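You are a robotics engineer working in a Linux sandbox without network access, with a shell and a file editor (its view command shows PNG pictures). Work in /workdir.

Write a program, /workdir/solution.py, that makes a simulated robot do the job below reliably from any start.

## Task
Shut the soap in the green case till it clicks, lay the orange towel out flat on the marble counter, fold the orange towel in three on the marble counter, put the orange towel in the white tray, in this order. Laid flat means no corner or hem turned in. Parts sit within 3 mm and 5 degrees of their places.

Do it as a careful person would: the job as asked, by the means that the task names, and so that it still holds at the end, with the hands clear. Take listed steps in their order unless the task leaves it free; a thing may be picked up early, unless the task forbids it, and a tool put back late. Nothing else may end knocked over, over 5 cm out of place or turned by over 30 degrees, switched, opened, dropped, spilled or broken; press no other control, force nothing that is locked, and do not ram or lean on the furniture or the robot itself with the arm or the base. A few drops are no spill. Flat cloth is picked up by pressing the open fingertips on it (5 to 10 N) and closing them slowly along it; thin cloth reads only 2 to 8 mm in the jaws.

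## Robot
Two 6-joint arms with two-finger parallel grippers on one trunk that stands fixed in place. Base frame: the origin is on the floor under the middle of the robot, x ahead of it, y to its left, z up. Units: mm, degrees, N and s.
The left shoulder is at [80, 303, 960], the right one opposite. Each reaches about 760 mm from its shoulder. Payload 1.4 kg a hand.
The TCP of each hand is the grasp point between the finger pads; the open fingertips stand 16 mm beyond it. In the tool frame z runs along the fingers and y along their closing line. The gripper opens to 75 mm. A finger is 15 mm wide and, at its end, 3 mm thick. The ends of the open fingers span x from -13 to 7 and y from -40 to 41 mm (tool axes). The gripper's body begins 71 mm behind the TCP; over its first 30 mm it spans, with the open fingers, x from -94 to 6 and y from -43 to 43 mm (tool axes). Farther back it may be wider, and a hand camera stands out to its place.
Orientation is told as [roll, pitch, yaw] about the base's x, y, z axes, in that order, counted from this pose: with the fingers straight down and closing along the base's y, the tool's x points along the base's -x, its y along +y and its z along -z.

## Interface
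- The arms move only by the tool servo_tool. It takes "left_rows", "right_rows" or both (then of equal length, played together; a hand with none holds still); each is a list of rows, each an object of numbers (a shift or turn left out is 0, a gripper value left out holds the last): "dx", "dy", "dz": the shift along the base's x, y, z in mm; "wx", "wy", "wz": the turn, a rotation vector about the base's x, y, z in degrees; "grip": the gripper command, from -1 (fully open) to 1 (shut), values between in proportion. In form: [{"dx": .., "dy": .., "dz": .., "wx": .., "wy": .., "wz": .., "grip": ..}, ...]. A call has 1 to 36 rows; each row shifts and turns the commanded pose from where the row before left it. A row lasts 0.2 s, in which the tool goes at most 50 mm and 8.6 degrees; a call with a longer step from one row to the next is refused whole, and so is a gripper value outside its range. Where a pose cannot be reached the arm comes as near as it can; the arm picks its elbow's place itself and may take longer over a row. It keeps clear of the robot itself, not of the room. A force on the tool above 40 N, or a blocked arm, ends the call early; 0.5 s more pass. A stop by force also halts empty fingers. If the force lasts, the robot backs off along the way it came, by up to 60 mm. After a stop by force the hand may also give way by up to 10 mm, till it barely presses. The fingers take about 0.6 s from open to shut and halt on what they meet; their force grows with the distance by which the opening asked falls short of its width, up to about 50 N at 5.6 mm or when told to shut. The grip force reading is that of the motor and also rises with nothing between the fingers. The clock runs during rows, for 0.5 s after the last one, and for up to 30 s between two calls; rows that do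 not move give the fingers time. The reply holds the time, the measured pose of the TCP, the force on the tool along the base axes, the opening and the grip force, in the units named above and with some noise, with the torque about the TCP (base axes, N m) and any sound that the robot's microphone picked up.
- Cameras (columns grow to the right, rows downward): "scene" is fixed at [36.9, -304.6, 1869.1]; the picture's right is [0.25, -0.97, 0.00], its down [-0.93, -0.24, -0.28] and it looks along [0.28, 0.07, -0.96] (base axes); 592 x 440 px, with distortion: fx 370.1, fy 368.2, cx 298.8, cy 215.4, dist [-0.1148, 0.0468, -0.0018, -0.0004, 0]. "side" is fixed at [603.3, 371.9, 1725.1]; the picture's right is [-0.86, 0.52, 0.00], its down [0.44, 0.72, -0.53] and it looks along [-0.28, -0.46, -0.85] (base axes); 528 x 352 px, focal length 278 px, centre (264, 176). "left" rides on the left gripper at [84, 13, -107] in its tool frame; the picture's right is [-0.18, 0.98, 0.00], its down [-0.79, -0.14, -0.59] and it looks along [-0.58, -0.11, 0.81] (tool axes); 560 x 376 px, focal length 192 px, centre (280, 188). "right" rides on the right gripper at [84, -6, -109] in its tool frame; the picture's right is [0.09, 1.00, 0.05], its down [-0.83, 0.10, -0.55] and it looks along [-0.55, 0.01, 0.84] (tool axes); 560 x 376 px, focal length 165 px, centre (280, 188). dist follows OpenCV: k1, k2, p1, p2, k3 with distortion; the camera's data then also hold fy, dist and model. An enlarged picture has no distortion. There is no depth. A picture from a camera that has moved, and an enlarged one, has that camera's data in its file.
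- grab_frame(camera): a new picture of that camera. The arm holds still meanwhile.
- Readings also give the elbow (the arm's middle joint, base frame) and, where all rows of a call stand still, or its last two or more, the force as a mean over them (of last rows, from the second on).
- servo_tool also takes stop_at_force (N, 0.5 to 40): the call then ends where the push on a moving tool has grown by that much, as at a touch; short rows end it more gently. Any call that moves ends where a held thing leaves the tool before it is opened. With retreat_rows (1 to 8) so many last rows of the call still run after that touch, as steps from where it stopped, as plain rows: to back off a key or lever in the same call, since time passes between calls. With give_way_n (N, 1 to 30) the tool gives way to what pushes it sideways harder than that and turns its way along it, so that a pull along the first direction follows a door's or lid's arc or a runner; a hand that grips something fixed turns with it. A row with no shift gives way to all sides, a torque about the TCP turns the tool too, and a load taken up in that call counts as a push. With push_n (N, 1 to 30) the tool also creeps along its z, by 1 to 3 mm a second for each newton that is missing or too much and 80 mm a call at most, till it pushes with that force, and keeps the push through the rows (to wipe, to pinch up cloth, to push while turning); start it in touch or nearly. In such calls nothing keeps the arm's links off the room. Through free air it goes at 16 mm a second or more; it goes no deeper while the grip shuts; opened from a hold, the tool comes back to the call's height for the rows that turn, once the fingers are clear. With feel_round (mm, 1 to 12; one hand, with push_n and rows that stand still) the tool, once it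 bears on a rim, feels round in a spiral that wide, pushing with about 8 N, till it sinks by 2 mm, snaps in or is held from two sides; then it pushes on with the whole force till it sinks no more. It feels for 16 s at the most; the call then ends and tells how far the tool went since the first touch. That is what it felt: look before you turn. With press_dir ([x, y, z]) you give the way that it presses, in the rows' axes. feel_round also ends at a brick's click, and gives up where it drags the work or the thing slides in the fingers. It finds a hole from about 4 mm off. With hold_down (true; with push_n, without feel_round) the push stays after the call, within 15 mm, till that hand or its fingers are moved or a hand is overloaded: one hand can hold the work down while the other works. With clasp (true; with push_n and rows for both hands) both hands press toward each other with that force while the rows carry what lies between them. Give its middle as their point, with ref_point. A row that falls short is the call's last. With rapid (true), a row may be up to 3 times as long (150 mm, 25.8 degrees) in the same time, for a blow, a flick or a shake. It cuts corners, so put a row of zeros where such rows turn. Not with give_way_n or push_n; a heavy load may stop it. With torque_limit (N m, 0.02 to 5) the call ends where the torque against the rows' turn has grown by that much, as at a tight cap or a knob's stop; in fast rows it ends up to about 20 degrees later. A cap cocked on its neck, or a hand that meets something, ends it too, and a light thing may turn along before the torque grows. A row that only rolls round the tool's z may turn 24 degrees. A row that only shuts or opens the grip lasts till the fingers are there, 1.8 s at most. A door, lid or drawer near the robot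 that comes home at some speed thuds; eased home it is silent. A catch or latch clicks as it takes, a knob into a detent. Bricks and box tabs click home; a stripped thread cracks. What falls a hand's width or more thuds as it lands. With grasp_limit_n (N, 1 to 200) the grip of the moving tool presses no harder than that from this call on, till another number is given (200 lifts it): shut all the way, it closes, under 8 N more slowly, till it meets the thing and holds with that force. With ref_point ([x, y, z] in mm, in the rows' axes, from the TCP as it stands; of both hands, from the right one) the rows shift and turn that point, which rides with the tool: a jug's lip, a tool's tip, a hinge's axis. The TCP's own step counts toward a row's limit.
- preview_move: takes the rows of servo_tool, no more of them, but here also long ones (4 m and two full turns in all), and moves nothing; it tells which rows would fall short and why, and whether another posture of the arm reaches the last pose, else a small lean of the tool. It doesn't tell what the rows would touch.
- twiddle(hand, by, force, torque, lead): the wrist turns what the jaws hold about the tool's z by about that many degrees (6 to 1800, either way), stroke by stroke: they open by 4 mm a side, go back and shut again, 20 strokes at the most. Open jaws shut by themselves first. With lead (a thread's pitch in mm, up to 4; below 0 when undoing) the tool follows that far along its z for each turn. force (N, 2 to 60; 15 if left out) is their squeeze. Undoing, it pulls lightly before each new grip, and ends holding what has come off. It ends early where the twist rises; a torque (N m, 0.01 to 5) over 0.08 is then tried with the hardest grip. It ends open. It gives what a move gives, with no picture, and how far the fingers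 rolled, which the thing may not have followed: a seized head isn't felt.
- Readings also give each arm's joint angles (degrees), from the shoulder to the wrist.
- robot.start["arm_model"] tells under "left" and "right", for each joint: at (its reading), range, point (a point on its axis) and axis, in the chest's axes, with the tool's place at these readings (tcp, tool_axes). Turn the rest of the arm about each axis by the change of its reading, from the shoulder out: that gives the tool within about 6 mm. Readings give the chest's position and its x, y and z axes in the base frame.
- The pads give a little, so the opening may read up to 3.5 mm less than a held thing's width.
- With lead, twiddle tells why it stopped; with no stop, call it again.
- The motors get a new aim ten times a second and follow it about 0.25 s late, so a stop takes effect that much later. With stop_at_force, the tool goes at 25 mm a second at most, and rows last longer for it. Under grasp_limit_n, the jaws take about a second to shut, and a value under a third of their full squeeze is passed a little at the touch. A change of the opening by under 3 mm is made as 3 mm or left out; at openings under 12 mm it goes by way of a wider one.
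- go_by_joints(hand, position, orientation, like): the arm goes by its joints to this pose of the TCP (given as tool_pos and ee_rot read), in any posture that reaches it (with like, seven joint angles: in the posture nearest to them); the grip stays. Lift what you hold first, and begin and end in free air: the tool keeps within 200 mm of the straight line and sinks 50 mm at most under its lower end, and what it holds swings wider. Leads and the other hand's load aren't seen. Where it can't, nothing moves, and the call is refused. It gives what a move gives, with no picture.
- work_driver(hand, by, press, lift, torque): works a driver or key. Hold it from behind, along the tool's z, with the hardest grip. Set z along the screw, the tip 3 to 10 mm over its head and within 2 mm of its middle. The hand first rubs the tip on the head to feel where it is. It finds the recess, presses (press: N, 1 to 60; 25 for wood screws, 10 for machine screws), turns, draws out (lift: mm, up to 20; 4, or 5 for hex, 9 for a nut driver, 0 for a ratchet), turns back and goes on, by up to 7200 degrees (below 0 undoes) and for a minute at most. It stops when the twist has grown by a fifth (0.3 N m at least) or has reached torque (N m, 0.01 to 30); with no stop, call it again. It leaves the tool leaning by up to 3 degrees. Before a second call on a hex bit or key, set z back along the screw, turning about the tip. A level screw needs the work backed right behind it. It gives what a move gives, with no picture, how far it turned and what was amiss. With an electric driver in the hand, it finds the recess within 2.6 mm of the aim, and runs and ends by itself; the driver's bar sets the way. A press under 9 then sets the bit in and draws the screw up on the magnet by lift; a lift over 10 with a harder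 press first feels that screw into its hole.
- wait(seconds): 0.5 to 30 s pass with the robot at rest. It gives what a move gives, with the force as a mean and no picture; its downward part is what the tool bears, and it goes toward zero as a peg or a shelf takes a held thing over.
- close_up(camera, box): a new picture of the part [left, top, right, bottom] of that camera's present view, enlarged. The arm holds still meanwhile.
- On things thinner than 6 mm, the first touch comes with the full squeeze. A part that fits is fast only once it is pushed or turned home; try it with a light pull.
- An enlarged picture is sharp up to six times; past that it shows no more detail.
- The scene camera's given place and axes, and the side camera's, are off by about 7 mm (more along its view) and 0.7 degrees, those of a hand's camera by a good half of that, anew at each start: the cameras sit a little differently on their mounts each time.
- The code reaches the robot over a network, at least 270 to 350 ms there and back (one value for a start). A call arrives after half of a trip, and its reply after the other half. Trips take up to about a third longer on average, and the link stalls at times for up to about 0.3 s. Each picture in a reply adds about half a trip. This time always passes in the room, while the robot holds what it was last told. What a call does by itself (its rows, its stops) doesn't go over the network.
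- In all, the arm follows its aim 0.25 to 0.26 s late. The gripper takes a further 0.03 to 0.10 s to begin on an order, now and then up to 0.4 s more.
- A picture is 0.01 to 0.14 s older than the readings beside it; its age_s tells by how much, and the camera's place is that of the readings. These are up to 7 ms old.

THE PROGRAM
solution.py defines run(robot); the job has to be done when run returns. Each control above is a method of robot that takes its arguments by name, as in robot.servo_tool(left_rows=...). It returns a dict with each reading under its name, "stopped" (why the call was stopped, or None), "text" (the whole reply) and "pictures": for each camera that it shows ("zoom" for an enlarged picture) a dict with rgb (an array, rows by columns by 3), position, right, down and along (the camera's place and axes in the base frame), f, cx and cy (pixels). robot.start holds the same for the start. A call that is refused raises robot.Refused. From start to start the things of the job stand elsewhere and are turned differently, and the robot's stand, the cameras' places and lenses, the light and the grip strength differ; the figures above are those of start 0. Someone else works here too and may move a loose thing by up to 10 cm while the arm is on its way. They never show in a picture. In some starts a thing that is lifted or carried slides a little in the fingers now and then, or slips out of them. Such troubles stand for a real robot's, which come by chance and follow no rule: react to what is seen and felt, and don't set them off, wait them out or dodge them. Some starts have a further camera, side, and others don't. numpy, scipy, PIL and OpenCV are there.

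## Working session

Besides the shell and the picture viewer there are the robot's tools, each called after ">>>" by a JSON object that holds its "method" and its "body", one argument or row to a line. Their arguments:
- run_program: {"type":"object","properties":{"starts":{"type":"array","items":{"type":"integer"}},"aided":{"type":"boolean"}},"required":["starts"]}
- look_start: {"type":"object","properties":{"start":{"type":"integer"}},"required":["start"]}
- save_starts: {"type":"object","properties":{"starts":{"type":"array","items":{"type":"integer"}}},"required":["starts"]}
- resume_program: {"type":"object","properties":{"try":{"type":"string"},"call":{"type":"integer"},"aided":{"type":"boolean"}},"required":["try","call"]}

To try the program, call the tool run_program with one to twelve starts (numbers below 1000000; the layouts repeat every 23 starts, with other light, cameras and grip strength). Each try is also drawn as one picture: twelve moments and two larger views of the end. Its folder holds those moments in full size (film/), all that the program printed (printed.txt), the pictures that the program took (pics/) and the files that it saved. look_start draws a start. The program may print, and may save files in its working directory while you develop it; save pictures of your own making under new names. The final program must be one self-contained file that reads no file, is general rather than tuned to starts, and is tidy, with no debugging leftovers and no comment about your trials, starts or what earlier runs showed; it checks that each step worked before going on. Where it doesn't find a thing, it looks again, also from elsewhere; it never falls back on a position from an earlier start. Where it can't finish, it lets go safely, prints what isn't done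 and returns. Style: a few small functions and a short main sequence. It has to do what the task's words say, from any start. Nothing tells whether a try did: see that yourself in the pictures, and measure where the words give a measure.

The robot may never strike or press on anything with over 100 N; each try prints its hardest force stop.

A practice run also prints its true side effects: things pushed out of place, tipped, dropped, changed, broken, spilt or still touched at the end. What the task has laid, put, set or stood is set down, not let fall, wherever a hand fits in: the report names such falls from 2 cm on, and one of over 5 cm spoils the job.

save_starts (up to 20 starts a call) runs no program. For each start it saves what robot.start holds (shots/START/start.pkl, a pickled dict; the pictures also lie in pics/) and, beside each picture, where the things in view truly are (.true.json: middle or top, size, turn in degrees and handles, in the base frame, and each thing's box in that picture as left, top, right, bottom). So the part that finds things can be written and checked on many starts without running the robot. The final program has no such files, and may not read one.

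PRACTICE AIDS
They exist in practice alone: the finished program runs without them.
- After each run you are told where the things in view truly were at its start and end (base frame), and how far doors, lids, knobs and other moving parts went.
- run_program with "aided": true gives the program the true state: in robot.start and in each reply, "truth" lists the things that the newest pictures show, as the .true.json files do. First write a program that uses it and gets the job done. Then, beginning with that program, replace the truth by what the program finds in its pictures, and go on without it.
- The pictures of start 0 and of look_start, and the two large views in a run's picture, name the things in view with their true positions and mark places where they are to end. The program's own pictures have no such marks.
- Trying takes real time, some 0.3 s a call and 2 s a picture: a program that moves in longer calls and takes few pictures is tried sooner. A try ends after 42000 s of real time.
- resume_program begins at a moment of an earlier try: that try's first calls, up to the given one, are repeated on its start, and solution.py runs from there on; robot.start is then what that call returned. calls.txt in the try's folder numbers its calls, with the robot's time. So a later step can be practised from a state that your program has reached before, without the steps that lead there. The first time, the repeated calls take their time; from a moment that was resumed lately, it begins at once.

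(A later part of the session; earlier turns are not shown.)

View /workdir/v/a.png

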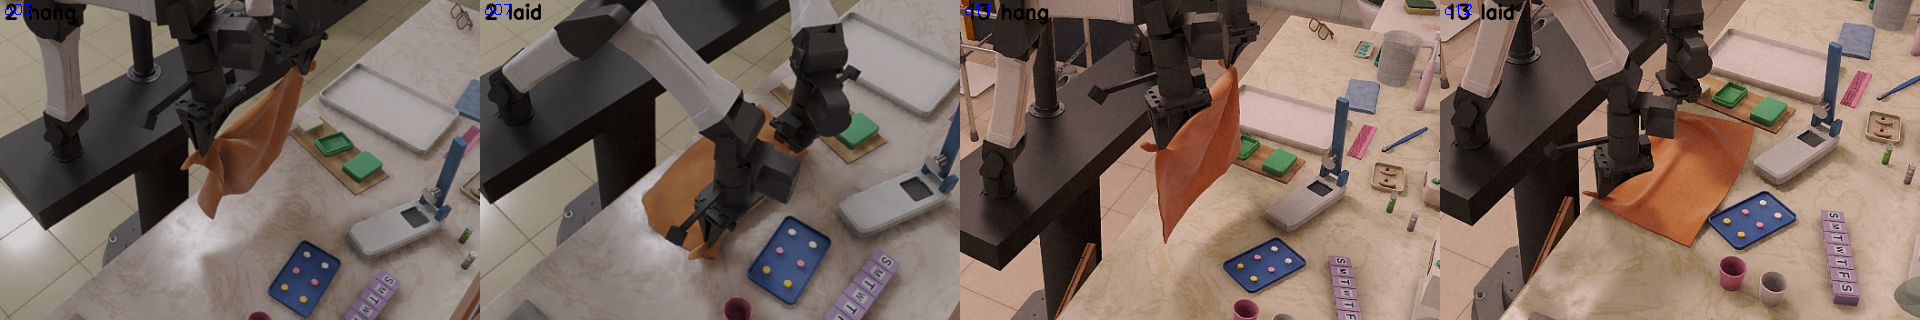

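```bash
cd /workdir; ls; wc -l src/*.py dev/*.py; cat src/a_arm.py
```

```text
dev
pics
runs
shots
solution.py
src
start0
v
  195 src/a_arm.py
  189 src/b_see.py
  148 src/c_counter.py
  231 src/d_towel.py
   44 dev/dbg.py
   37 dev/exp_flat1.py
   14 dev/exp_flat2.py
   22 dev/geo.py
   26 dev/hooks.py
   53 dev/lib.py
   12 dev/looks.py
   12 dev/mont.py
   11 dev/sheet.py
   12 dev/sheet2.py
    9 dev/t1.py
   17 dev/t10.py
   18 dev/t2.py
   10 dev/t3.py
    9 dev/t4.py
   27 dev/t5.py
   15 dev/t6.py
   14 dev/t7.py
   12 dev/t8.py
   17 dev/t9.py
 1154 total
from collections import namedtuple

import cv2
import numpy as np
from scipy import ndimage, optimize
from scipy.spatial.transform import Rotation
from hooks import DBG

UP = np.array([0.0, 0.0, 1.0])
DOWN = np.diag([-1.0, 1.0, -1.0])            # tool axes with the fingers straight down
TIP = 16.0                                   # the fingertips stand this far beyond the TCP
UPPER_ARM, FOREARM, WRIST, ELBOW_KINK = 264.0, 252.2, 74.0, 13.76
WRIST_TO_TIP = np.array([44.0, 0.0, 166.3 + TIP])
LOW = np.array([-140.0, -80.0, 30.0, -84.0, -84.0, -114.0])     # usable joint ranges
HIGH = np.array([140.0, 112.0, 165.0, 85.0, 84.0, 114.0])
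FRICTION = np.array([0.28, 0.8, 0.6, 0.55, 0.5, 0.38])          # how far each joint trails its command


class Failed(Exception):
    """A step could not be done."""


# ---------------------------------------------------------------- geometry and arms

def rot(vector):
    return Rotation.from_rotvec(vector, degrees=True).as_matrix()


def rotvec(matrix):
    return Rotation.from_matrix(matrix).as_rotvec(degrees=True)


def unit(vector):
    return np.asarray(vector, float) / max(np.linalg.norm(vector), 1e-9)


def heading(vector):
    return np.degrees(np.arctan2(vector[1], vector[0]))


def toward(degrees):
    return np.array([np.cos(np.radians(degrees)), np.sin(np.radians(degrees)), 0.0])


def wrapped(degrees, period=360):
    return (degrees + period / 2) % period - period / 2


def tool_axes(yaw, lean=0.0, lean_heading=None):
    """Fingers down and turned by yaw, then leaning so that they point toward lean_heading (or yaw)."""
    return rot(toward((yaw if lean_heading is None else lean_heading) - 90) * lean) @ rot(UP * yaw) @ DOWN


def arm_joints(tip, axes):
    """Joint angles that put the fingertips at tip, counted from the arm's root."""
    wrist = tip - axes @ WRIST_TO_TIP
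    local = rot(-UP * heading(wrist)) @ axes
    pitch, swing = np.arctan2(local[0, 2], -local[2, 2]), np.arcsin(np.clip(local[1, 2], -1, 1))
    out, up = np.hypot(*wrist[:2]) - 20 - WRIST * np.sin(pitch), wrist[2] + WRIST * np.cos(pitch)
    bend = np.arccos(np.clip((out**2 + up**2 - UPPER_ARM**2 - FOREARM**2) / (2 * UPPER_ARM * FOREARM), -1, 1))
    shoulder = np.arctan2(out, up) - np.arctan2(FOREARM * np.sin(bend), UPPER_ARM + FOREARM * np.cos(bend))
    shoulder, bend, pitch, swing = np.degrees([shoulder, bend, pitch, swing])
    roll = heading((rot([-swing, 0, 0]) @ rot([0, pitch, 0]) @ local @ DOWN)[:, 0])
    elbow = bend + ELBOW_KINK
    return np.array([heading(wrist), shoulder, elbow, 180 - pitch - shoulder - elbow, swing, roll])


def arm_pose(joints):
    """Place of the fingertips, counted from the arm's root, and the tool's axes."""
    turn, shoulder, elbow, wrist, swing, roll = joints
    angles = np.radians([shoulder, shoulder + elbow - ELBOW_KINK, shoulder + elbow + wrist])
    links = np.array([UPPER_ARM, FOREARM, WRIST])
    axes = rot(UP * turn) @ rot([0, shoulder + elbow + wrist - 180, 0]) @ rot([swing, 0, 0]) @ rot(UP * roll) @ DOWN
    return toward(turn) * (20 + links @ np.sin(angles)) + UP * (links @ np.cos(angles)) + axes @ WRIST_TO_TIP, axes


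def grip_row(width):
    return {"grip": float(np.clip(1 - width / 37.5, -1, 1))}


class Arm:
    """One arm. Its poses are those of the fingertips; its moves make up for the friction in its joints."""

    def __init__(self, robot, side):
        self.robot, self.side, self.reply = robot, side, robot.start
        self.root = np.array([60.0, 300.0 if side == "left" else -300.0, 960.0])
        self.error = np.zeros(9)                             # of the joint readings and of the root's place
        self.doubt = np.diag([1.0, 1, 1, 2, 2, 3, 12, 12, 12])**2
        self.resync()

    def resync(self):
        self.goal, self.sent = self.pose(), self.reading()
        self.aim, self.lead, self.bias = arm_joints(*self.sent), np.zeros(6), np.zeros(6)

    def reading(self, reply=None):
        reply = reply or self.reply
        axes = Rotation.from_euler("xyz", reply[self.side + "_ee_rot"], degrees=True).as_matrix() @ DOWN
        return reply[self.side + "_tool_pos"] + TIP * axes[:, 2] - self.root, axes

    def pose(self):
        return self.forward(arm_joints(*self.reading()))

    def width(self):
        return self.reply[self.side + "_gripper_width"]

    def joints(self, tip, axes):
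        return arm_joints(tip - self.root - self.error[6:], axes) - self.error[:6]

    def forward(self, joints):
        tip, axes = arm_pose(joints + self.error[:6])
        return tip + self.root + self.error[6:], axes

    def correct(self, tip, axes):
        """Learns from the pose at which the tool is seen to be, by one step of a Kalman filter."""
        joints = arm_joints(*self.reading())

        def miss(change):
            place, turn = self.forward(joints + change[:6])
            return np.r_[place + change[6:] - tip, rotvec(turn @ axes.T)]

        slope = np.array([miss(change) - miss(-change) for change in np.eye(9)]).T / 2
        doubt = self.doubt + np.diag([0.1] * 6 + [2.0] * 3)**2
        gain = doubt @ slope.T @ np.linalg.inv(slope @ doubt @ slope.T + np.diag([0.7] * 3 + [0.3] * 3)**2)
        self.error -= gain @ miss(np.zeros(9))
        self.doubt = doubt - gain @ slope @ doubt
        self.goal = self.forward(self.aim)

    def slack(self, tip, axes):
        """Degrees left to the nearest joint limit; negative out of reach."""
        joints = self.joints(tip, axes)
        return min((joints - LOW).min(), (HIGH - joints).min())

    def rows_to(self, joints):
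        tip, axes = arm_pose(np.clip(joints + self.lead + self.bias, LOW - 1, HIGH + 1))
        step = np.r_[tip - self.sent[0] - TIP * (axes - self.sent[1])[:, 2], rotvec(axes @ self.sent[1].T)]
        count = int(max(np.linalg.norm(step[:3]) / 49, np.linalg.norm(step[3:]) / 8.5)) + 1
        self.sent = tip, axes
        return [dict(zip(("dx", "dy", "dz", "wx", "wy", "wz"), map(float, step / count)))] * count

    def through(self, postures):
        """Rows that take the joints through these postures."""
        rows = []
        for joints in np.clip(postures, LOW, HIGH):
            self.lead = np.clip(self.lead + 8 * (joints - self.aim), -FRICTION, FRICTION)
            self.aim = joints
            rows += self.rows_to(joints)
        self.goal = self.forward(self.aim)
        return rows

    def line(self, tip, axes=None, speed=200.0):
        """Rows for a straight move from the last goal."""
        start, start_axes = self.goal
        shift, turn = tip - start, np.zeros(3) if axes is None else rotvec(axes @ start_axes.T)
        count = int(max(np.linalg.norm(shift) / (0.2 * speed), np.linalg.norm(turn) / 7)) + 1
        return self.through([self.joints(start + shift * s, rot(turn * s) @ start_axes)
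                             for s in np.arange(1, count + 1) / count])

    def swing_to(self, joints):
        """Rows for a move by the joints, for long ways through free air."""
        count = int(np.max(np.abs(joints - self.aim) / [6, 6, 6, 7, 7, 7.5])) + 1
        return self.through(np.linspace(self.aim, joints, count + 1)[1:])

    def play(self, rows, **options):
        return together([self], [rows], **options)

    def move(self, tip, axes=None, speed=200.0):
        return self.play(self.line(tip, axes, speed))

    def settle(self, within=1.0, tries=4):
        """Nudges the joints until the tool reads as being at its goal."""
        for _ in range(tries):
            if np.linalg.norm(self.pose()[0] - self.goal[0]) < within:
                return
            error = self.aim - arm_joints(*self.reading())
            lagging = error * self.lead > 0
            self.bias = np.clip(self.bias + np.where(lagging, 0.8, 0.3) * error, -1.5, 1.5)
            self.lead = np.where(np.abs(error) > 0.1, np.sign(error) * FRICTION * np.where(lagging, 1, .8), self.lead)
            self.play(self.rows_to(self.aim) + [{}])


def together(arms, row_lists, **options):
    """Runs rows on these arms at once; tells whether they ran to their end."""
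    count = max(map(len, row_lists))
    for first in range(0, count, 36):
        rows = {arm.side + "_rows": (rows + [{}] * count)[first:min(first + 36, count)]
                for arm, rows in zip(arms, row_lists)}
        reply = arms[0].robot.servo_tool(**rows, **options)
        for arm in arms:
            arm.reply = reply
        if reply["stopped"] or "out of reach" in reply["text"]:
            DBG("stopped", reply)
            for arm in arms:
                arm.resync()
            return False
    return True
```

```bash
cd /workdir; cat src/b_see.py src/c_counter.py
```

```text
from a_arm import *


# ---------------------------------------------------------------- pictures

def project(camera, points):
    """Pixel coordinates of points in the base frame."""
    local = (np.asarray(points, float) - camera["position"]) @ camera_axes(camera)
    x, y = (local[..., i] / np.maximum(local[..., 2], 1.0) for i in (0, 1))
    if "dist" in camera:
        k1, k2, p1, p2, k3 = camera["dist"]
        r = np.minimum(x * x + y * y, 2.0)
        gain = 1 + k1 * r + k2 * r**2 + k3 * r**3
        x, y = x * gain + 2 * p1 * x * y + p2 * (r + 2 * x * x), y * gain + p1 * (r + 2 * y * y) + 2 * p2 * x * y
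    return np.stack([camera["f"] * x + camera["cx"], camera.get("fy", camera["f"]) * y + camera["cy"]], -1) - 0.5


def camera_axes(camera):
    return np.column_stack([camera["right"], camera["down"], camera["along"]])


def sample(image, pixels):
    pixels = np.asarray(pixels, np.float32)
    return cv2.remap(image, pixels[..., 0], pixels[..., 1], cv2.INTER_LINEAR, borderMode=cv2.BORDER_REPLICATE)


def in_picture(camera, pixels, margin=0):
    return np.all((pixels >= margin) & (pixels <= np.array(camera["rgb"].shape[1::-1]) - 1 - margin), -1)


class TopView:
    """Pictures laid onto a level plane round a point; columns run along x, rows along y."""

    def __init__(self, middle, half, step):
        self.origin, self.step = np.asarray(middle, float) - np.r_[np.broadcast_to(half, 2), 0], step
        columns, rows = (2 * np.broadcast_to(half, 2) / step).astype(int)
        self.points = self.place(np.stack(np.meshgrid(np.arange(columns), np.arange(rows)), -1))
        self.rgb = np.zeros((rows, columns, 3), np.float32)
        self.seen = np.zeros((rows, columns), bool)

    def add(self, camera):
        pixels = project(camera, self.points)
        new = in_picture(camera, pixels, 1) & ~self.seen
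        self.rgb[new] = sample(camera["rgb"], pixels)[new]
        self.seen |= new
        return self

    def place(self, pixels):
        pixels = np.asarray(pixels, float)
        return self.origin + self.step * np.concatenate([pixels, 0 * pixels[..., :1]], -1)

    def pixel(self, points):
        return (np.asarray(points)[..., :2] - self.origin[:2]) / self.step


def survey(robot, middle, half, step=1.0):
    """A sharp top view, pieced together from close-ups of the scene camera."""
    view, scene = TopView(middle, half, step), robot.start["pictures"]["scene"]
    size = np.array(scene["rgb"].shape[1::-1], float)
    tile = 0.9 * size * min(1.0, step * scene["f"] / np.linalg.norm(scene["position"] - middle))
    pixels = project(scene, view.points[::8, ::8]).reshape(-1, 2)
    pixels = pixels[in_picture(scene, pixels)]
    if len(pixels) == 0:
        return view
    low, high = np.maximum(pixels.min(0) - 4, 0), np.minimum(pixels.max(0) + 4, size)
    tile = (high - low) / np.ceil((high - low) / tile - 0.15).clip(1)
    for cell in np.unique((pixels - low) // tile, axis=0):
        box = np.r_[np.maximum(low + cell * tile - 3, 0), np.minimum(low + (cell + 1) * tile + 3, size)]
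        view.add(robot.close_up(camera="scene", box=box.tolist())["pictures"]["zoom"])
    return view


def blur(image, sigma):
    return cv2.GaussianBlur(np.asarray(image, np.float32), (0, 0), sigma)


def grown(mask, radius):
    """The mask grown by so many pixels; shrunk if the radius is negative."""
    if radius < 0:
        return ~grown(~mask, -radius)
    return cv2.distanceTransform((~mask).astype(np.uint8), cv2.DIST_L2, 5) <= radius


def blobs(mask, least=1):
    """The connected parts of a mask with at least so many pixels, largest first."""
    _, labels, stats, _ = cv2.connectedComponentsWithStats(mask.astype(np.uint8))
    return [labels == i for i in 1 + np.argsort(-stats[1:, 4]) if stats[i, 4] >= least]


def outline(mask):
    contours, _ = cv2.findContours(mask.astype(np.uint8), cv2.RETR_EXTERNAL, cv2.CHAIN_APPROX_NONE)
    return max(contours, key=len)[:, 0].astype(np.float32)


def shades(rgb, where=None):
    """Brightness, redness (against green) and yellowness (green against blue), as logs relative to the marble."""
    logs = np.log(blur(rgb, 0.7) + 6)
    values = np.stack([logs.max(-1), logs[..., 0] - logs[..., 1], logs[..., 1] - logs[..., 2]], -1)
    pale = values.reshape(-1, 3)[::7] if where is None else values[where][::7]
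    pale = pale[(np.abs(pale[:, 1] - 0.05) < 0.3) & (pale[:, 1] + pale[:, 2] < 0.5)]
    if len(pale) > 20:
        values -= np.median(pale[pale[:, 0] > np.percentile(pale[:, 0], 95) - 0.45], 0)
    return np.moveaxis(values, -1, 0)


def veins(view):
    """The marble's pattern in a top view, and where bare marble shows."""
    bright, red, yellow = shades(view.rgb, view.seen)
    bare = grown(view.seen & (bright > -0.6) & (np.abs(red) < 0.13) & (np.abs(yellow) < 0.2), -3)
    weight, tint = bare.astype(np.float32), red + yellow - 0.5 * bright
    fine, coarse = (blur(tint * weight, s) / (blur(weight, s) + 1e-3) for s in (1.2, 5.0))
    return np.clip(fine - coarse, -0.05, 0.05) * weight, bare


def moved_camera(camera, position, axes):
    return dict(camera, position=position, right=axes[:, 0], down=axes[:, 1], along=axes[:, 2])


def match_veins(camera, chart, middle, search):
    """Pairs of places on the chart and pixels of the camera that show the same veins."""
    view, half = TopView(middle, 220, chart.step).add(camera), 18
    pattern, bare = veins(view)
    cover = cv2.blur(bare.astype(np.float32), (2 * half, 2 * half))
    padded, places, pixels = np.pad(chart.pattern, search + half), [], []
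    for row in range(half, len(pattern) - half, half):
        for column in range(half, len(pattern) - half, half):
            place = view.place([column, row])
            x, y = np.round(chart.pixel(place)).astype(int)
            if cover[row, column] < 0.65 or not (0 <= y < chart.seen.shape[0] and 0 <= x < chart.seen.shape[1]):
                continue
            scores = cv2.matchTemplate(padded[y:y + 2 * (search + half), x:x + 2 * (search + half)],
                                       pattern[row - half:row + half, column - half:column + half],
                                       cv2.TM_CCORR_NORMED)
            _, best, _, (u, v) = cv2.minMaxLoc(scores[1:-1, 1:-1])
            if best > 0.45:
                fine = [(c - a) / max(4 * b - 2 * a - 2 * c, 1e-3) for a, b, c in (scores[v + 1, u:u + 3], scores[v:v + 3, u + 1])]
                places.append(chart.place(np.array([x + u, y + v]) + 1 - search + np.clip(fine, -1, 1)))
                pixels.append(project(camera, place))
    return np.array(places), np.array(pixels)


def locate_camera(camera, chart):
    """The hand camera with its place and axes as the marble's veins tell them, or None."""
    lens = np.array([[camera["f"], 0, camera["cx"] - 0.5], [0, camera["f"], camera["cy"] - 0.5], [0, 0, 1]])
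    middle = np.r_[(camera["position"] + 100 * camera["along"])[:2], chart.origin[2]]
    for search, tolerance in ((55, 5.0), (6, 2.0)):
        places, pixels = match_veins(camera, chart, middle, search)
        if len(places) < 10:
            return None
        _, good = cv2.findHomography(places[:, :2], pixels, cv2.RANSAC, tolerance, maxIters=5000)
        if good is None or good.sum() < 10:
            return None
        axes = camera_axes(camera)
        turn, shift = cv2.solvePnPRefineLM(places[good[:, 0] > 0] - middle, pixels[good[:, 0] > 0], lens, None,
                                           cv2.Rodrigues(axes.T)[0], axes.T @ (middle - camera["position"])[:, None])
        axes = cv2.Rodrigues(turn)[0].T
        camera = moved_camera(camera, middle - axes @ shift[:, 0], axes)
        camera["matches"] = int(good.sum())
    return camera


def fingertips(camera, guesses):
    """Pixels of the two fingertips: the ends of the dark grey wedges that rise from the picture's foot."""
    bright, red, yellow = shades(camera["rgb"])
    across = unit(guesses[1] - guesses[0])
    outward, found = np.array([across[1], -across[0]]), []
    for guess in guesses:
        near = np.linalg.norm(np.indices(bright.shape)[::-1] - guess[:, None, None], axis=0) < 0.11 * camera["f"]
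        dark, pale = np.percentile(bright[near], [2, 65])
        wedges = blobs(near & (np.exp(bright) < 0.6 * np.exp(dark) + 0.4 * np.exp(pale)), 100)
        if pale - dark < 0.3 or not wedges:
            return None
        points = np.argwhere(wedges[0])[:, ::-1]
        height = points @ outward
        found.append(points[height > np.sort(height)[-5] - 0.006 * camera["f"]].mean(0))
    return np.array(found)


OPEN_TIPS = np.array([[4.0, -38.3, 0.0], [4.0, 38.3, 0.0]])


def mount_error(camera, place, axes):
    """How far the hand camera sits from its stated place, in tool axes, told by the open fingertips."""
    tips = place + OPEN_TIPS @ axes.T
    found = fingertips(camera, project(camera, tips))
    if found is None:
        return None
    fit = optimize.least_squares(lambda e: (project(camera, tips - axes @ e) - found).ravel(), np.zeros(3))
    return fit.x if np.linalg.norm(fit.x) < 30 and np.abs(fit.fun).max() < 5 else None
from b_see import *


# ---------------------------------------------------------------- the counter

def orange_cloth(view, where):
    """Mask of the largest orange thing in that part of a top view, or None."""
    _, red, yellow = shades(view.rgb, view.seen & where)
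    cores = blobs(grown(view.seen & where & (red > 0.25) & (yellow > 0.1), -6 / view.step), 3000 / view.step**2)
    if not cores:
        return None
    core = max(cores, key=lambda blob: np.median(red[blob]) * blob.sum()**0.25)
    rich = (red + yellow > 0.4 * np.median((red + yellow)[core])) & (red > 0.4 * np.median(red[core]))
    rich &= view.seen & (yellow > 0.03) & grown(core, 25 / view.step)
    return ndimage.binary_fill_holes(blobs(grown(grown(rich, -1.5), 1.5))[0])


def front_edge(view):
    """A point on the counter's front edge, and the heading that leads from it onto the counter."""
    bright, red, yellow = shades(view.rgb, view.seen)
    marble = view.seen & (bright > -0.35) & (np.abs(red) < 0.08) & (np.abs(yellow) < 0.14)
    tone = (bright - np.abs(red) - np.abs(yellow)).astype(np.float32)
    middle, best = view.points.mean((0, 1)), []
    depth, length = np.meshgrid(np.arange(-400, 200, view.step), np.arange(-700, 700, 8.0))
    for angle in np.arange(-15, 15, 0.25):
        pixels = view.pixel(middle + depth[..., None] * toward(angle) + length[..., None] * toward(angle + 90))
        tones, bare = sample(tone, pixels), sample(marble.astype(np.float32), pixels)
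        inside = ndimage.uniform_filter1d(bare, 4, axis=1)[:, 7:]
        scores = (np.clip(np.abs(tones[:, 4:-3] - tones[:, :-7]) - 0.03, 0, 0.15) * inside).mean(0)
        best.append((scores.max(), angle, depth[0, scores.argmax() + 3]))
    _, angle, depth = max(best)
    return middle + depth * toward(angle), angle


class Counter:
    """The marble top, with places on it told as depth from its front edge, side along that edge, and height."""

    def __init__(self, robot):
        self.robot = robot
        rough = TopView([500, 0, 765], (420, 1000), 3).add(robot.grab_frame(camera="scene")["pictures"]["scene"])
        self.origin, self.yaw = front_edge(rough)
        self.axes = rot(UP * self.yaw)
        places = self.local(rough.points)
        towel = orange_cloth(rough, places[..., 0] > 0)
        if towel is None:
            raise Failed("the towel is not in sight")
        self.span = self.clear_span(rough, towel)

    def at(self, depth, side, height=0.0):
        return self.origin + self.axes @ [depth, side, height]

    def local(self, points):
        return (points - self.origin) @ self.axes

    def clear_span(self, view, towel):
        """The stretch of the front edge, round the towel, behind which nothing else stands."""
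        places = self.local(view.points)
        bright, red, yellow = shades(view.rgb, view.seen & (places[..., 0] > 0))
        taken = (np.abs(red + yellow) > 0.25) | (np.abs(red) > 0.2) | (bright < -0.7)
        self.things = places[grown(taken & view.seen & (places[..., 0] > 25), -1.5) & ~grown(towel, 4)]
        heap, sides = places[towel][:, 1], self.things[self.things[:, 0] < 170, 1]
        return heap.min(), sides[sides > heap.max() + 50].min(initial=heap.min() + 650)

    def look(self):
        """A fresh top view of the clear stretch, with the towel's mask."""
        low, high = self.span
        view = survey(self.robot, self.at(170, high - 340), (250, 420), 1.0)
        depth, side, _ = np.moveaxis(self.local(view.points), -1, 0)
        pattern, bare = veins(view)
        view.pattern, view.bare = pattern * (depth > 20) * (side > low), bare & (depth > 20)
        view.towel = orange_cloth(view, depth > 0)
        self.view = view
        return view

    def towel_moved(self):
        """Whether the towel now shows where the marble was bare at the last look."""
        view = TopView(self.view.points[self.view.towel].mean(0), (200, 320), 3)
        view.add(self.robot.grab_frame(camera="scene")["pictures"]["scene"])
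        bare = sample(grown(self.view.bare, -6).astype(np.float32), view.pixel(view.points)) > 0.5
        _, red, yellow = shades(view.rgb, bare)
        return grown(bare & (red > 0.25) & (yellow > 0.1), -1).sum() > 30


class Hand(Arm):
    """An arm that checks by its camera where its fingertips truly are."""

    def __init__(self, robot, side):
        super().__init__(robot, side)
        self.mount = np.zeros(3)

    def yaw(self):
        return heading(self.goal[1][:, 1]) - 90

    def picture(self, points=None, margin=20):
        """A picture from the hand's camera, enlarged round these points in the tool frame if any are given."""
        if points is None:
            camera = self.robot.grab_frame(camera=self.side)["pictures"][self.side]
        else:
            whole, (tip, axes) = self.robot.start["pictures"][self.side], self.reading(self.robot.start)
            pixels = project(whole, self.root + tip + points @ axes.T)
            box = np.clip([pixels.min(0) - margin, pixels.max(0) + margin], 0, whole["rgb"].shape[1::-1])
            camera = self.robot.close_up(camera=self.side, box=box.ravel().tolist())["pictures"]["zoom"]
        (read, read_axes), (tip, axes) = self.reading(), self.pose()
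        seat = (camera["position"] - self.root - read) @ read_axes + self.mount
        return moved_camera(camera, tip + axes @ seat, axes @ read_axes.T @ camera_axes(camera))

    def find_fingertips(self):
        error = mount_error(self.picture(OPEN_TIPS, 32), *self.pose())
        if error is not None:
            self.mount = self.mount + error
        return error is not None

    def sight(self, chart):
        """Corrects the hand's pose by the marble's veins; tells whether they were recognised."""
        camera, (tip, axes) = self.picture(), self.pose()
        found = locate_camera(camera, chart)
        if found is None or found["matches"] < 30:
            DBG("say", "  no sight", found and found["matches"])
            return False
        turn = rotvec(camera_axes(found) @ camera_axes(camera).T)
        shift = found["position"] + rot(turn) @ (tip - camera["position"]) - tip
        DBG("say", "  sight", self.side, found["matches"], shift, turn)
        if np.linalg.norm(turn) > (2.5 if self.error.any() else 12):
            return False
        self.correct(tip + shift, rot(turn) @ axes)
        return True

    def leaning(self, tip, axes):
        """These axes, leaned outward as far as the reach to tip demands."""
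        for lean in np.arange(0, 85, 1.5):
            leaned = rot(toward(heading(tip - self.root) - 90) * lean) @ axes
            _, _, elbow, wrist, _, _ = self.joints(tip, leaned)
            if elbow > LOW[2] + 5 and wrist < HIGH[3] - 2:
                break
        return leaned

    def travel(self, tip, axes, height):
        """Rows that take the fingertips up, over at this height above tip, and down to it."""
        rows, above = [], np.r_[self.goal[0][:2], tip[2] + height]
        if self.goal[0][2] < above[2] - 30:
            rows += self.line(above, self.leaning(above, self.goal[1]))
        rows += self.swing_to(self.joints(tip + height * UP, self.leaning(tip + height * UP, axes)))
        return rows + self.line(tip, axes)


def park(hands):
    """Swings the arms out to the sides, clear of the counter and of the scene camera's view."""
    together(hands, [hand.swing_to([75 * np.sign(hand.root[1]), 0, 95, 80, 0, 0]) for hand in hands])
```

```bash
cd /workdir; cat src/d_towel.py; cat solution.py; cat dev/hooks.py; cat dev/dbg.py; cat dev/dg.sh
```

```text
from c_counter import *


# ---------------------------------------------------------------- the towel

LENGTH, WIDTH = 390.0, 240.0
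Corner = namedtuple("Corner", "flaw place inward angle")
Pinch = namedtuple("Pinch", "flaw hand corner tip yaw lean opening turn")


def cloth_corners(view):
    """The corners of the towel's outline, the cleanest right angles first."""
    edge = ndimage.gaussian_filter1d(outline(view.towel), 1.0, axis=0, mode="wrap")
    run = np.r_[0, np.cumsum(np.linalg.norm(np.diff(edge, axis=0), axis=1))]
    edge = view.place(np.column_stack([np.interp(np.arange(0, run[-1], 1 / view.step), run, c) for c in edge.T]))
    chord = np.linalg.norm(np.roll(edge, 14, 0) - np.roll(edge, -14, 0), axis=1)
    creases = ndimage.gaussian_gradient_magnitude(np.log(view.rgb[..., 1] + 6), 1.5)
    inner, corners = grown(view.towel, -5), []
    for i in np.flatnonzero((chord < 25) & (chord == ndimage.minimum_filter1d(chord, 21, mode="wrap"))):
        legs = [edge[(i + way * np.arange(3, 26)) % len(edge)] for way in (1, -1)]
        ways = [unit(leg[-6:].mean(0) - leg[:6].mean(0)) for leg in legs]
        inward = unit(ways[0] + ways[1])
        near = inner & (np.linalg.norm(view.points - edge[i] - 25 * inward, axis=-1) < 20)
        if view.towel[np.linalg.norm(view.points - edge[i] - 8 * inward, axis=-1) < 2].sum() < 5 or near.sum() < 100:
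            continue
        bow = sum(np.std(np.cross(leg - leg[0], way)[:, 2]) for leg, way in zip(legs, ways))
        angle = np.degrees(np.arccos(ways[0] @ ways[1]))
        flaw = abs(angle - 90) / 20 + bow / 1.5 + np.percentile(creases[near], 95) / 0.06
        corners.append(Corner(flaw, edge[i], heading(inward), angle))
    return sorted(corners, key=lambda corner: corner.flaw)


def hidden_hem(view, start, end):
    """The share of the best nearly straight line between two corners along which no hem shows."""
    along, across = np.meshgrid(np.linspace(0.04, 0.96, 70), np.arange(-50.0, 51), indexing="ij")
    places = start + along[..., None] * (end - start) + across[..., None] * unit(np.cross(UP, end - start))
    tones = sample(blur(np.log(view.rgb[..., 1] + 6), 0.8), view.pixel(places))
    costs = np.clip(1.3 - np.abs(np.gradient(tones, axis=1)) / 0.04, 0, 1)
    costs[[0, -1]] += np.maximum(np.abs(across[0]) - 14, 0)
    total, bend = costs[0], 0.04 * np.subtract.outer(across[0], across[0])**2
    for cost in costs[1:]:
        total = cost + (total + bend).min(1)
    return total.min() / len(costs)


def crowding(counter, tip, yaw, lean):
    """Whether the fingers, or the camera of a leaning hand, would come down on another thing."""
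    ahead, aside, _ = ((counter.things - counter.local(tip)) @ rot(UP * (yaw - counter.yaw))).T
    return np.any((np.abs(aside) < 44) & (ahead < 45 - lean / 2) & (ahead > (-170 if lean > 25 else -15)))


def plan_pinch(counter, hand, corner, turn, goal):
    """The best Pinch at a corner that leaves the wrist room to turn it so far on the way to goal; None where there is none."""
    view, options = counter.view, []
    margin = cv2.distanceTransform(view.towel.astype(np.uint8), cv2.DIST_L2, 5) * view.step
    pointed = corner.angle < 70
    offsets = [[36, 0, 0]] if pointed else [[a, b, 0] for a in range(36, 56, 2) for b in (0, -3, 3)]
    spots = corner.place + np.array(offsets) @ rot(-UP * corner.inward)
    for roll in np.arange(-110, 111, 10):
        yaw = heading(corner.place - hand.root) + roll
        room = sample(margin, view.pixel([spots + 30 * toward(yaw + 90), spots - 30 * toward(yaw + 90)]))
        flaws = np.linalg.norm(spots - corner.place, axis=1) / 30 + np.maximum(8 - room, 0).mean(0) / 6 * (not pointed)
        tip, facing = spots[flaws.argmin()], np.cos(np.radians(yaw - corner.inward))
        flaw = flaws.min() + (1 - facing**2) * (4.0 if pointed else 0.6) + 0.3 * max(facing, 0)
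        for lean in range(0, 41, 5):
            if min(hand.slack(tip + UP * rise, tool_axes(yaw, lean)) for rise in (-10, 60)) > 2:
                if not crowding(counter, tip, yaw, lean):
                    options.append(Pinch(flaw + lean / 40 + max(abs(yaw + turn - heading(goal - hand.root)) - 105, 0) / 40, hand, corner, tip, yaw, lean, 70 if pointed else 58, turn))
                break
    return min(options, key=lambda option: option.flaw, default=None)


def pinch(counter, plan):
    """Presses the open fingertips on the cloth and shuts them along it; tells whether they hold it."""
    hand, tip, axes = plan.hand, plan.tip, tool_axes(plan.yaw, plan.lean)
    rows = hand.travel(tip + 60 * UP, axes, 70)
    hand.play([rows[0] | grip_row(plan.opening)] + rows[1:])
    hand.sight(counter.view)
    hand.move(tip + 25 * UP, axes, 100)
    hand.settle(2.5, 2)
    if counter.towel_moved():
        DBG("say", "MOVED")
        return False
    hand.move(tip - 2 * UP, speed=50)
    DBG("press", hand, tip)
    hand.play([grip_row(width) for width in (45, 30, 15, 0)], grasp_limit_n=200)
    DBG("shut", hand)
    return hand.width() > 2.2


def carry_rows(hand, tips, yaw):
    """Rows through these places of the fingertips, turning to upright at this yaw on the way."""
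    start = hand.goal[1]
    tilt = unit(np.cross(-UP, start[:, 2])) * np.degrees(np.arccos(min(-start[2, 2], 1)))
    first = hand.aim[0] + wrapped(heading((rot(-tilt) @ start)[:, 1]) - 90 - hand.aim[0])
    reach = heading(tips[-1] - hand.root)
    last = reach + np.clip((first if yaw is None else yaw) - reach, -112, 112)
    return hand.through([hand.joints(tip, hand.leaning(tip, rot(tilt * (1 - s)) @ tool_axes(first + (last - first) * s)))
                         for tip, s in zip(tips, np.arange(1, len(tips) + 1) / len(tips))])


def carry(hands, tips, yaws=None, speed=150.0):
    """Moves the fingertips of these hands in straight lines, in step with each other."""
    count = 1 + int(max(np.linalg.norm(tip - hand.goal[0]) for hand, tip in zip(hands, tips)) / (0.2 * speed))
    count = max(count, 18) if yaws else count
    return together(hands, [carry_rows(hand, np.linspace(hand.goal[0], tip, count + 1)[1:], yaw)
                            for hand, tip, yaw in zip(hands, tips, yaws or [None, None])])


def let_go(hands):
    together(hands, [[grip_row(50)]] * len(hands))
    carry(hands, [hand.goal[0] + 90 * UP for hand in hands])


def put_down(counter, hands):
    """Lowers whatever the hands still hold onto the clear stretch, and lets go."""
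    for hand in sorted(hands, key=lambda hand: 1 < hand.width() < 20):
        depth, side, height = counter.local(hand.goal[0])
        if 1 < hand.width() < 20 and height > 40:
            side = np.clip(side, counter.span[1] - 450, counter.span[1] - 150)
            carry([hand], [counter.at(110, side, height)])
            carry([hand], [counter.at(110, side + np.sign(hand.root[1]) * 80, 20)])
        let_go([hand])
        park([hand])


def trail(counter, hand):
    """The way along which this hand can trail the hanging towel onto the counter, or None."""
    high = counter.span[1]
    for back in (540, 500, 460, 420):
        way = [counter.at(100, high - back, 450), counter.at(100, high - back + 100, 370), counter.at(100, high - 150, 45),
               counter.at(100, high - 65, 20)]
        if all(hand.slack(tip, hand.leaning(tip, tool_axes(heading(tip - hand.root)))) > 0 for tip in way):
            return way if np.linalg.norm((way[-1] - hand.root)[:2]) < 660 else None
    return None


def draw_out(counter, plan):
    """Lifts the towel by one corner and trails it along the counter; returns where that corner is put down."""
    hand, way, yaw = plan.hand, trail(counter, plan.hand), plan.yaw + plan.turn
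    if (pinch(counter, plan) and carry([hand], [plan.tip + 150 * UP])
            and all(carry([hand], [tip], yaws) for tip, yaws in zip(way, ([yaw], None, None, [yaw - 90])))):
        let_go([hand])
        return way[-1:]
    put_down(counter, [hand])
    return []


def stretch(counter, plans, middle):
    """Lifts two pinched corners and parts them till the cloth between is taut; returns half their distance."""
    hands, yaws, least = [plan.hand for plan in plans], [plan.yaw + plan.turn for plan in plans], np.inf
    for half in np.arange(np.linalg.norm(plans[0].tip - plans[1].tip) / 2 - 20, 215, 8):
        if not carry(hands, [counter.at(100, middle + half, 280), counter.at(100, middle - half, 280)], yaws):
            return None
        lag = 2 * half - np.linalg.norm(hands[0].pose()[0] - hands[1].pose()[0])
        least, yaws = min(least, lag), None
        DBG("say", "  |", round(2 * half), round(lag))
        if lag > least + 12:
            return half - (lag - least - 5) / 2
    return half


def spread(counter, plans):
    """Stretches the towel between two corners and lays it down; returns where these are put down."""
    hands, middle = [plan.hand for plan in plans], counter.span[1] - 25 - LENGTH / 2
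    lifted = all(pinch(counter, plan) for plan in plans) and carry(hands, [hand.goal[0] + 100 * UP for hand in hands])
    half = lifted and stretch(counter, plans, middle)
    if half:
        behind = counter.things[np.abs(counter.things[:, 1] - middle) < LENGTH / 2 + 10, 0]
        far = np.clip(behind.min(initial=300) - 8, WIDTH - 15, WIDTH + 15) - 30
        if toward_robot(counter, *[plan.corner for plan in plans]):
            way = (far + 30, 260), (far + 30, 225), (far - 20, 185), (far - 150, 45), (far - 180, 20)
        else:
            front = max(-20, 150 - np.linalg.norm((counter.at(0, middle - half) - hands[1].root)[:2]))
            way = (front, 250), (front, 200), (far - 70, 50), (far - 5, 35)
        DBG("snap", "hang", counter.at(100, middle, 130))
        if all(carry(hands, [counter.at(depth, middle + half, height), counter.at(depth, middle - half, height)], speed=100)
               for depth, height in way):
            tips = [hand.goal[0] for hand in hands]
            DBG("snap", "laid", counter.at(100, middle, 0))
            let_go(hands)
            return tips
    put_down(counter, hands)
    return []


def toward_robot(counter, left, right):
    """Whether the towel lies well spread behind these two corners, so that they should stay in front."""
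    towel = counter.view.points[counter.view.towel]
    return len(towel) > 0.75 * LENGTH * WIDTH and np.cross(right.place - left.place, towel.mean(0) - left.place)[2] > 0


def best_pair(counter, hands, corners, held):
    """Pinches at the two ends of a long hem that lies free, or None."""
    options = []
    for left in corners:
        for right in corners:
            way, flaws = right.place - left.place, sorted([left.flaw, right.flaw])
            if abs(np.linalg.norm(way) - LENGTH + 25) < 50 and way[1] < -150 and flaws[0] < 1.2 and flaws[1] < 1.6:
                hidden = hidden_hem(counter.view, left.place, right.place)
                DBG("say", "  pair", np.round([np.linalg.norm(way), 100 * hidden]))
                inward = 45 if toward_robot(counter, left, right) else (135 if DBG("variant") else 90)
                plans = [plan_pinch(counter, hand, corner, wrapped(counter.yaw - sign * inward - corner.inward),
                                    counter.at(100, counter.span[1] - 220 + sign * 165))
                         for hand, corner, sign in zip(hands, (left, right), (1, -1))]
                if hidden < 0.25 and all(plans):
                    options.append((sum(flaws) + 5 * hidden + 0.3 * (plans[0].flaw + plans[1].flaw), plans))
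    return min(options, key=lambda option: option[0], default=(0, None))[1]


def lay_out(counter, hands):
    """Works at the towel until it lies flat."""
    held = []
    for _ in range(7):
        park(hands)
        corners = cloth_corners(counter.look())
        for tip in held:
            for i in np.flatnonzero([np.linalg.norm(corner.place - tip) < 70 for corner in corners])[:1]:
                corners[i] = corners[i]._replace(flaw=min(corners[i].flaw, 1.5))
        DBG("look", counter, corners)
        if counter.view.towel.sum() > 0.99 * LENGTH * WIDTH or _ == 6:
            return
        pair = best_pair(counter, hands, corners, held)
        if pair:
            held = spread(counter, pair)
            continue
        plans = [plan_pinch(counter, hand, corner, wrapped(counter.yaw - corner.inward) + lap, trail(counter, hand)[0])
                 for hand in hands if trail(counter, hand) for corner in corners for lap in (-360, 0, 360)
                 if all(np.linalg.norm(corner.place - tip) > 70 for tip in held)]
        plan = min(filter(None, plans), key=lambda plan: plan.corner.flaw + 0.4 * plan.flaw)
        held = draw_out(counter, plan)
import sys; sys.path[:0]=['/workdir/dev','/workdir/src']
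from d_towel import *
from hooks import wrap
def setup(robot):
    H=L,R=Hand(robot,'left'),Hand(robot,'right');park(H)
    C=Counter(robot);C.look()
    ys=C.span[1]-45
    for h,y in((L,ys-50),(R,ys-240)):
        p=C.at(70,y,70);h.play(h.travel(p,h.leaning(p,tool_axes(C.yaw-20)),60));print(h.find_fingertips(),h.mount);h.sight(C.view)
        park([h])
    return C,H
@wrap
def run(robot):
    lay_out(*setup(robot))
import numpy as np,pickle,sys,traceback
import dbg
S={'n':0}
def DBG(what,*a):
    if what=='variant': return dbg.startno()%2
    if what=='press':
        h,tip=a;p,R=h.pose();print('  pinch',h.side,'at',S['C'].local(tip)[:2].round(),'yaw',round((h.yaw()+180)%360-180),'lean',round(np.degrees(np.arccos(-h.goal[1][2,2]*.99999))),'err',p-tip,h.reply[h.side+'_contact_force'][2],end=' ')
        if S.get('oc') is not None: d=np.linalg.norm((S['oc']-tip)[:,:2],axis=1);print('c%d %.0f'%(d.argmin(),d.min()),end=' ')
        dbg.hsnap(h,'press '+h.side)
    if what=='say': print(*a)
    if what=='stopped': print('stopped:',(a[0]['stopped'] or '')[:75],[l for l in a[0]['text'].split('\n') if 'out of reach' in l])
    if what=='shut': print('w',a[0].width())
    if what=='snap': print();dbg.snap(S['robot'],a[0],a[1])
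    if what=='look':
        C,cs=a[:2];S['C']=C;v=C.view;t=dbg.things(S['robot'].grab_frame(camera='scene')).get('orange towel');S['n']+=1
        dbg.draw(v,'look %s'%(t and t['lies_open']),cs,*a[2:]);S['oc']=t and np.array(t['own_corners'])
        print('LOOK d%d'%dbg._n[0],v.towel.sum(),*([t['lies_open'],t['top_z'],C.local(S['oc']).astype(int).tolist()] if t else []))
        S.setdefault('open',[]).append(t and t['lies_open']);S['t']=t
        pickle.dump((v.rgb.astype('u1'),v.origin,C.origin,C.yaw,t),open('look%02d.pkl'%S['n'],'wb'))
def wrap(fn):
    def run(robot):
        S['robot']=robot;out=sys.stdout;sys.stdout=open('log.txt','w',buffering=1);msg=''
        try: fn(robot)
        except Exception as e: traceback.print_exc(file=sys.stdout);msg=repr(e)
        sys.stdout=out;print(S.get('open'),S.get('say',''),msg)
    return run
import numpy as np,cv2,pickle,time
from geo import project
np.set_printoptions(suppress=True,linewidth=200,precision=1)
def things(r):
    T={}
    for t in r.get('truth',[]): T[t['name']+('T' if 'top' in t else '')]=t
    return T
def zoom(robot,P,mm,cam='scene',cams=None):
    c=(cams or robot.start['pictures'])[cam];u,v=project(c,P);h=mm*c['f']/np.linalg.norm(c['position']-P)
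    H,W=c['rgb'].shape[:2]
    return robot.close_up(camera=cam,box=[float(max(0,u-h)),float(max(0,v-h)),float(min(W,u+h)),float(min(H,v+h))])
def extra(r): return {k:v for k,v in r.items() if not k.startswith(('left','right','chest','stopped')) and k not in('text','truth','pictures','time_s','arm_model') and v}
def log(a,tag=''):
    p,R=a.pose()
    print(tag,'t',a.reply['time_s'],'goal',a.goal[0],'err',p-a.goal[0],'F',a.reply.get(a.side+'_mean force',a.reply[a.side+'_contact_force']),'w',a.width(),extra(a.reply) or '')
def tw(r):
    t=things(r).get('orange towel')
    if t: print('   towel',np.array(t['own_corners']).astype(int).tolist(),t['lies_open'],t['top_z'])
    return t
import os
def startno(): return int(os.getcwd().split('start')[-1].split('_')[0])
class CF:
    def __init__(s,T):
        s.o=np.array(T['marble counterT']['top']);s.yaw=T['marble counterT']['yaw']+90;a=np.radians(s.yaw);s.R=np.array([[np.cos(a),-np.sin(a),0],[np.sin(a),np.cos(a),0],[0,0,1]])
    def __call__(s,x,y,z=0): return s.o+s.R@[x,y,z]
    def inv(s,p): return (np.array(p)-s.o)@s.R
_n=[0]
def draw(view,tag,corners=(),poly=None):
    im=view.rgb.astype('u1').copy()
    if getattr(view,'towel',None) is not None:
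        cs,_=cv2.findContours(view.towel.astype('u1'),cv2.RETR_EXTERNAL,cv2.CHAIN_APPROX_NONE)
    if poly is not None: cv2.polylines(im,[view.pixel(poly).round().astype('i4')],True,(0,120,0),1)
    im=np.ascontiguousarray(im.transpose(1,0,2)[::-1,::-1]);H,W=im.shape[:2]
    for c in corners:
        x,y=view.pixel(c[1]);p=(int(W-1-y),int(H-1-x));cv2.circle(im,p,4,(0,0,255),1);cv2.putText(im,'%.1f'%c[0],(p[0]+5,p[1]-5),0,.5,(0,0,255),1)
    cv2.putText(im,f'{startno()} {tag}',(5,20),0,.7,(0,0,0),2)
    _n[0]+=1;cv2.imwrite(f'd{_n[0]:02d}.png',im[...,::-1])
def snap(robot,tag,P=None,mm=330):
    cam='side' if 'side' in robot.start['pictures'] else 'scene'
    r=zoom(robot,P,mm,cam);im=r['pictures']['zoom']['rgb'].copy();cv2.putText(im,f'{startno()} {tag}',(5,20),0,.7,(0,0,0),2)
    _n[0]+=1;cv2.imwrite(f'd{_n[0]:02d}.png',im[...,::-1]);return r
def hsnap(h,tag,m=60):
    im=h.picture(np.array([[0,-30.,0],[0,30,0]]),m)['rgb'].copy();cv2.putText(im,f'{startno()} {tag}',(5,40),0,.7,(0,0,0),2)
    _n[0]+=1;cv2.imwrite(f'd{_n[0]:02d}.png',im[...,::-1])
#!/bin/bash
# digest: dg.sh RUN [starts]
for d in /workdir/runs/$1_start${2:-*}; do echo "== $d"; grep -vE "^  sight|^$" $d/log.txt | awk '/^  \|/{printf "%s:%s ",$2,$3;next}{print}' | cut -c1-${W:-190}; done
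```

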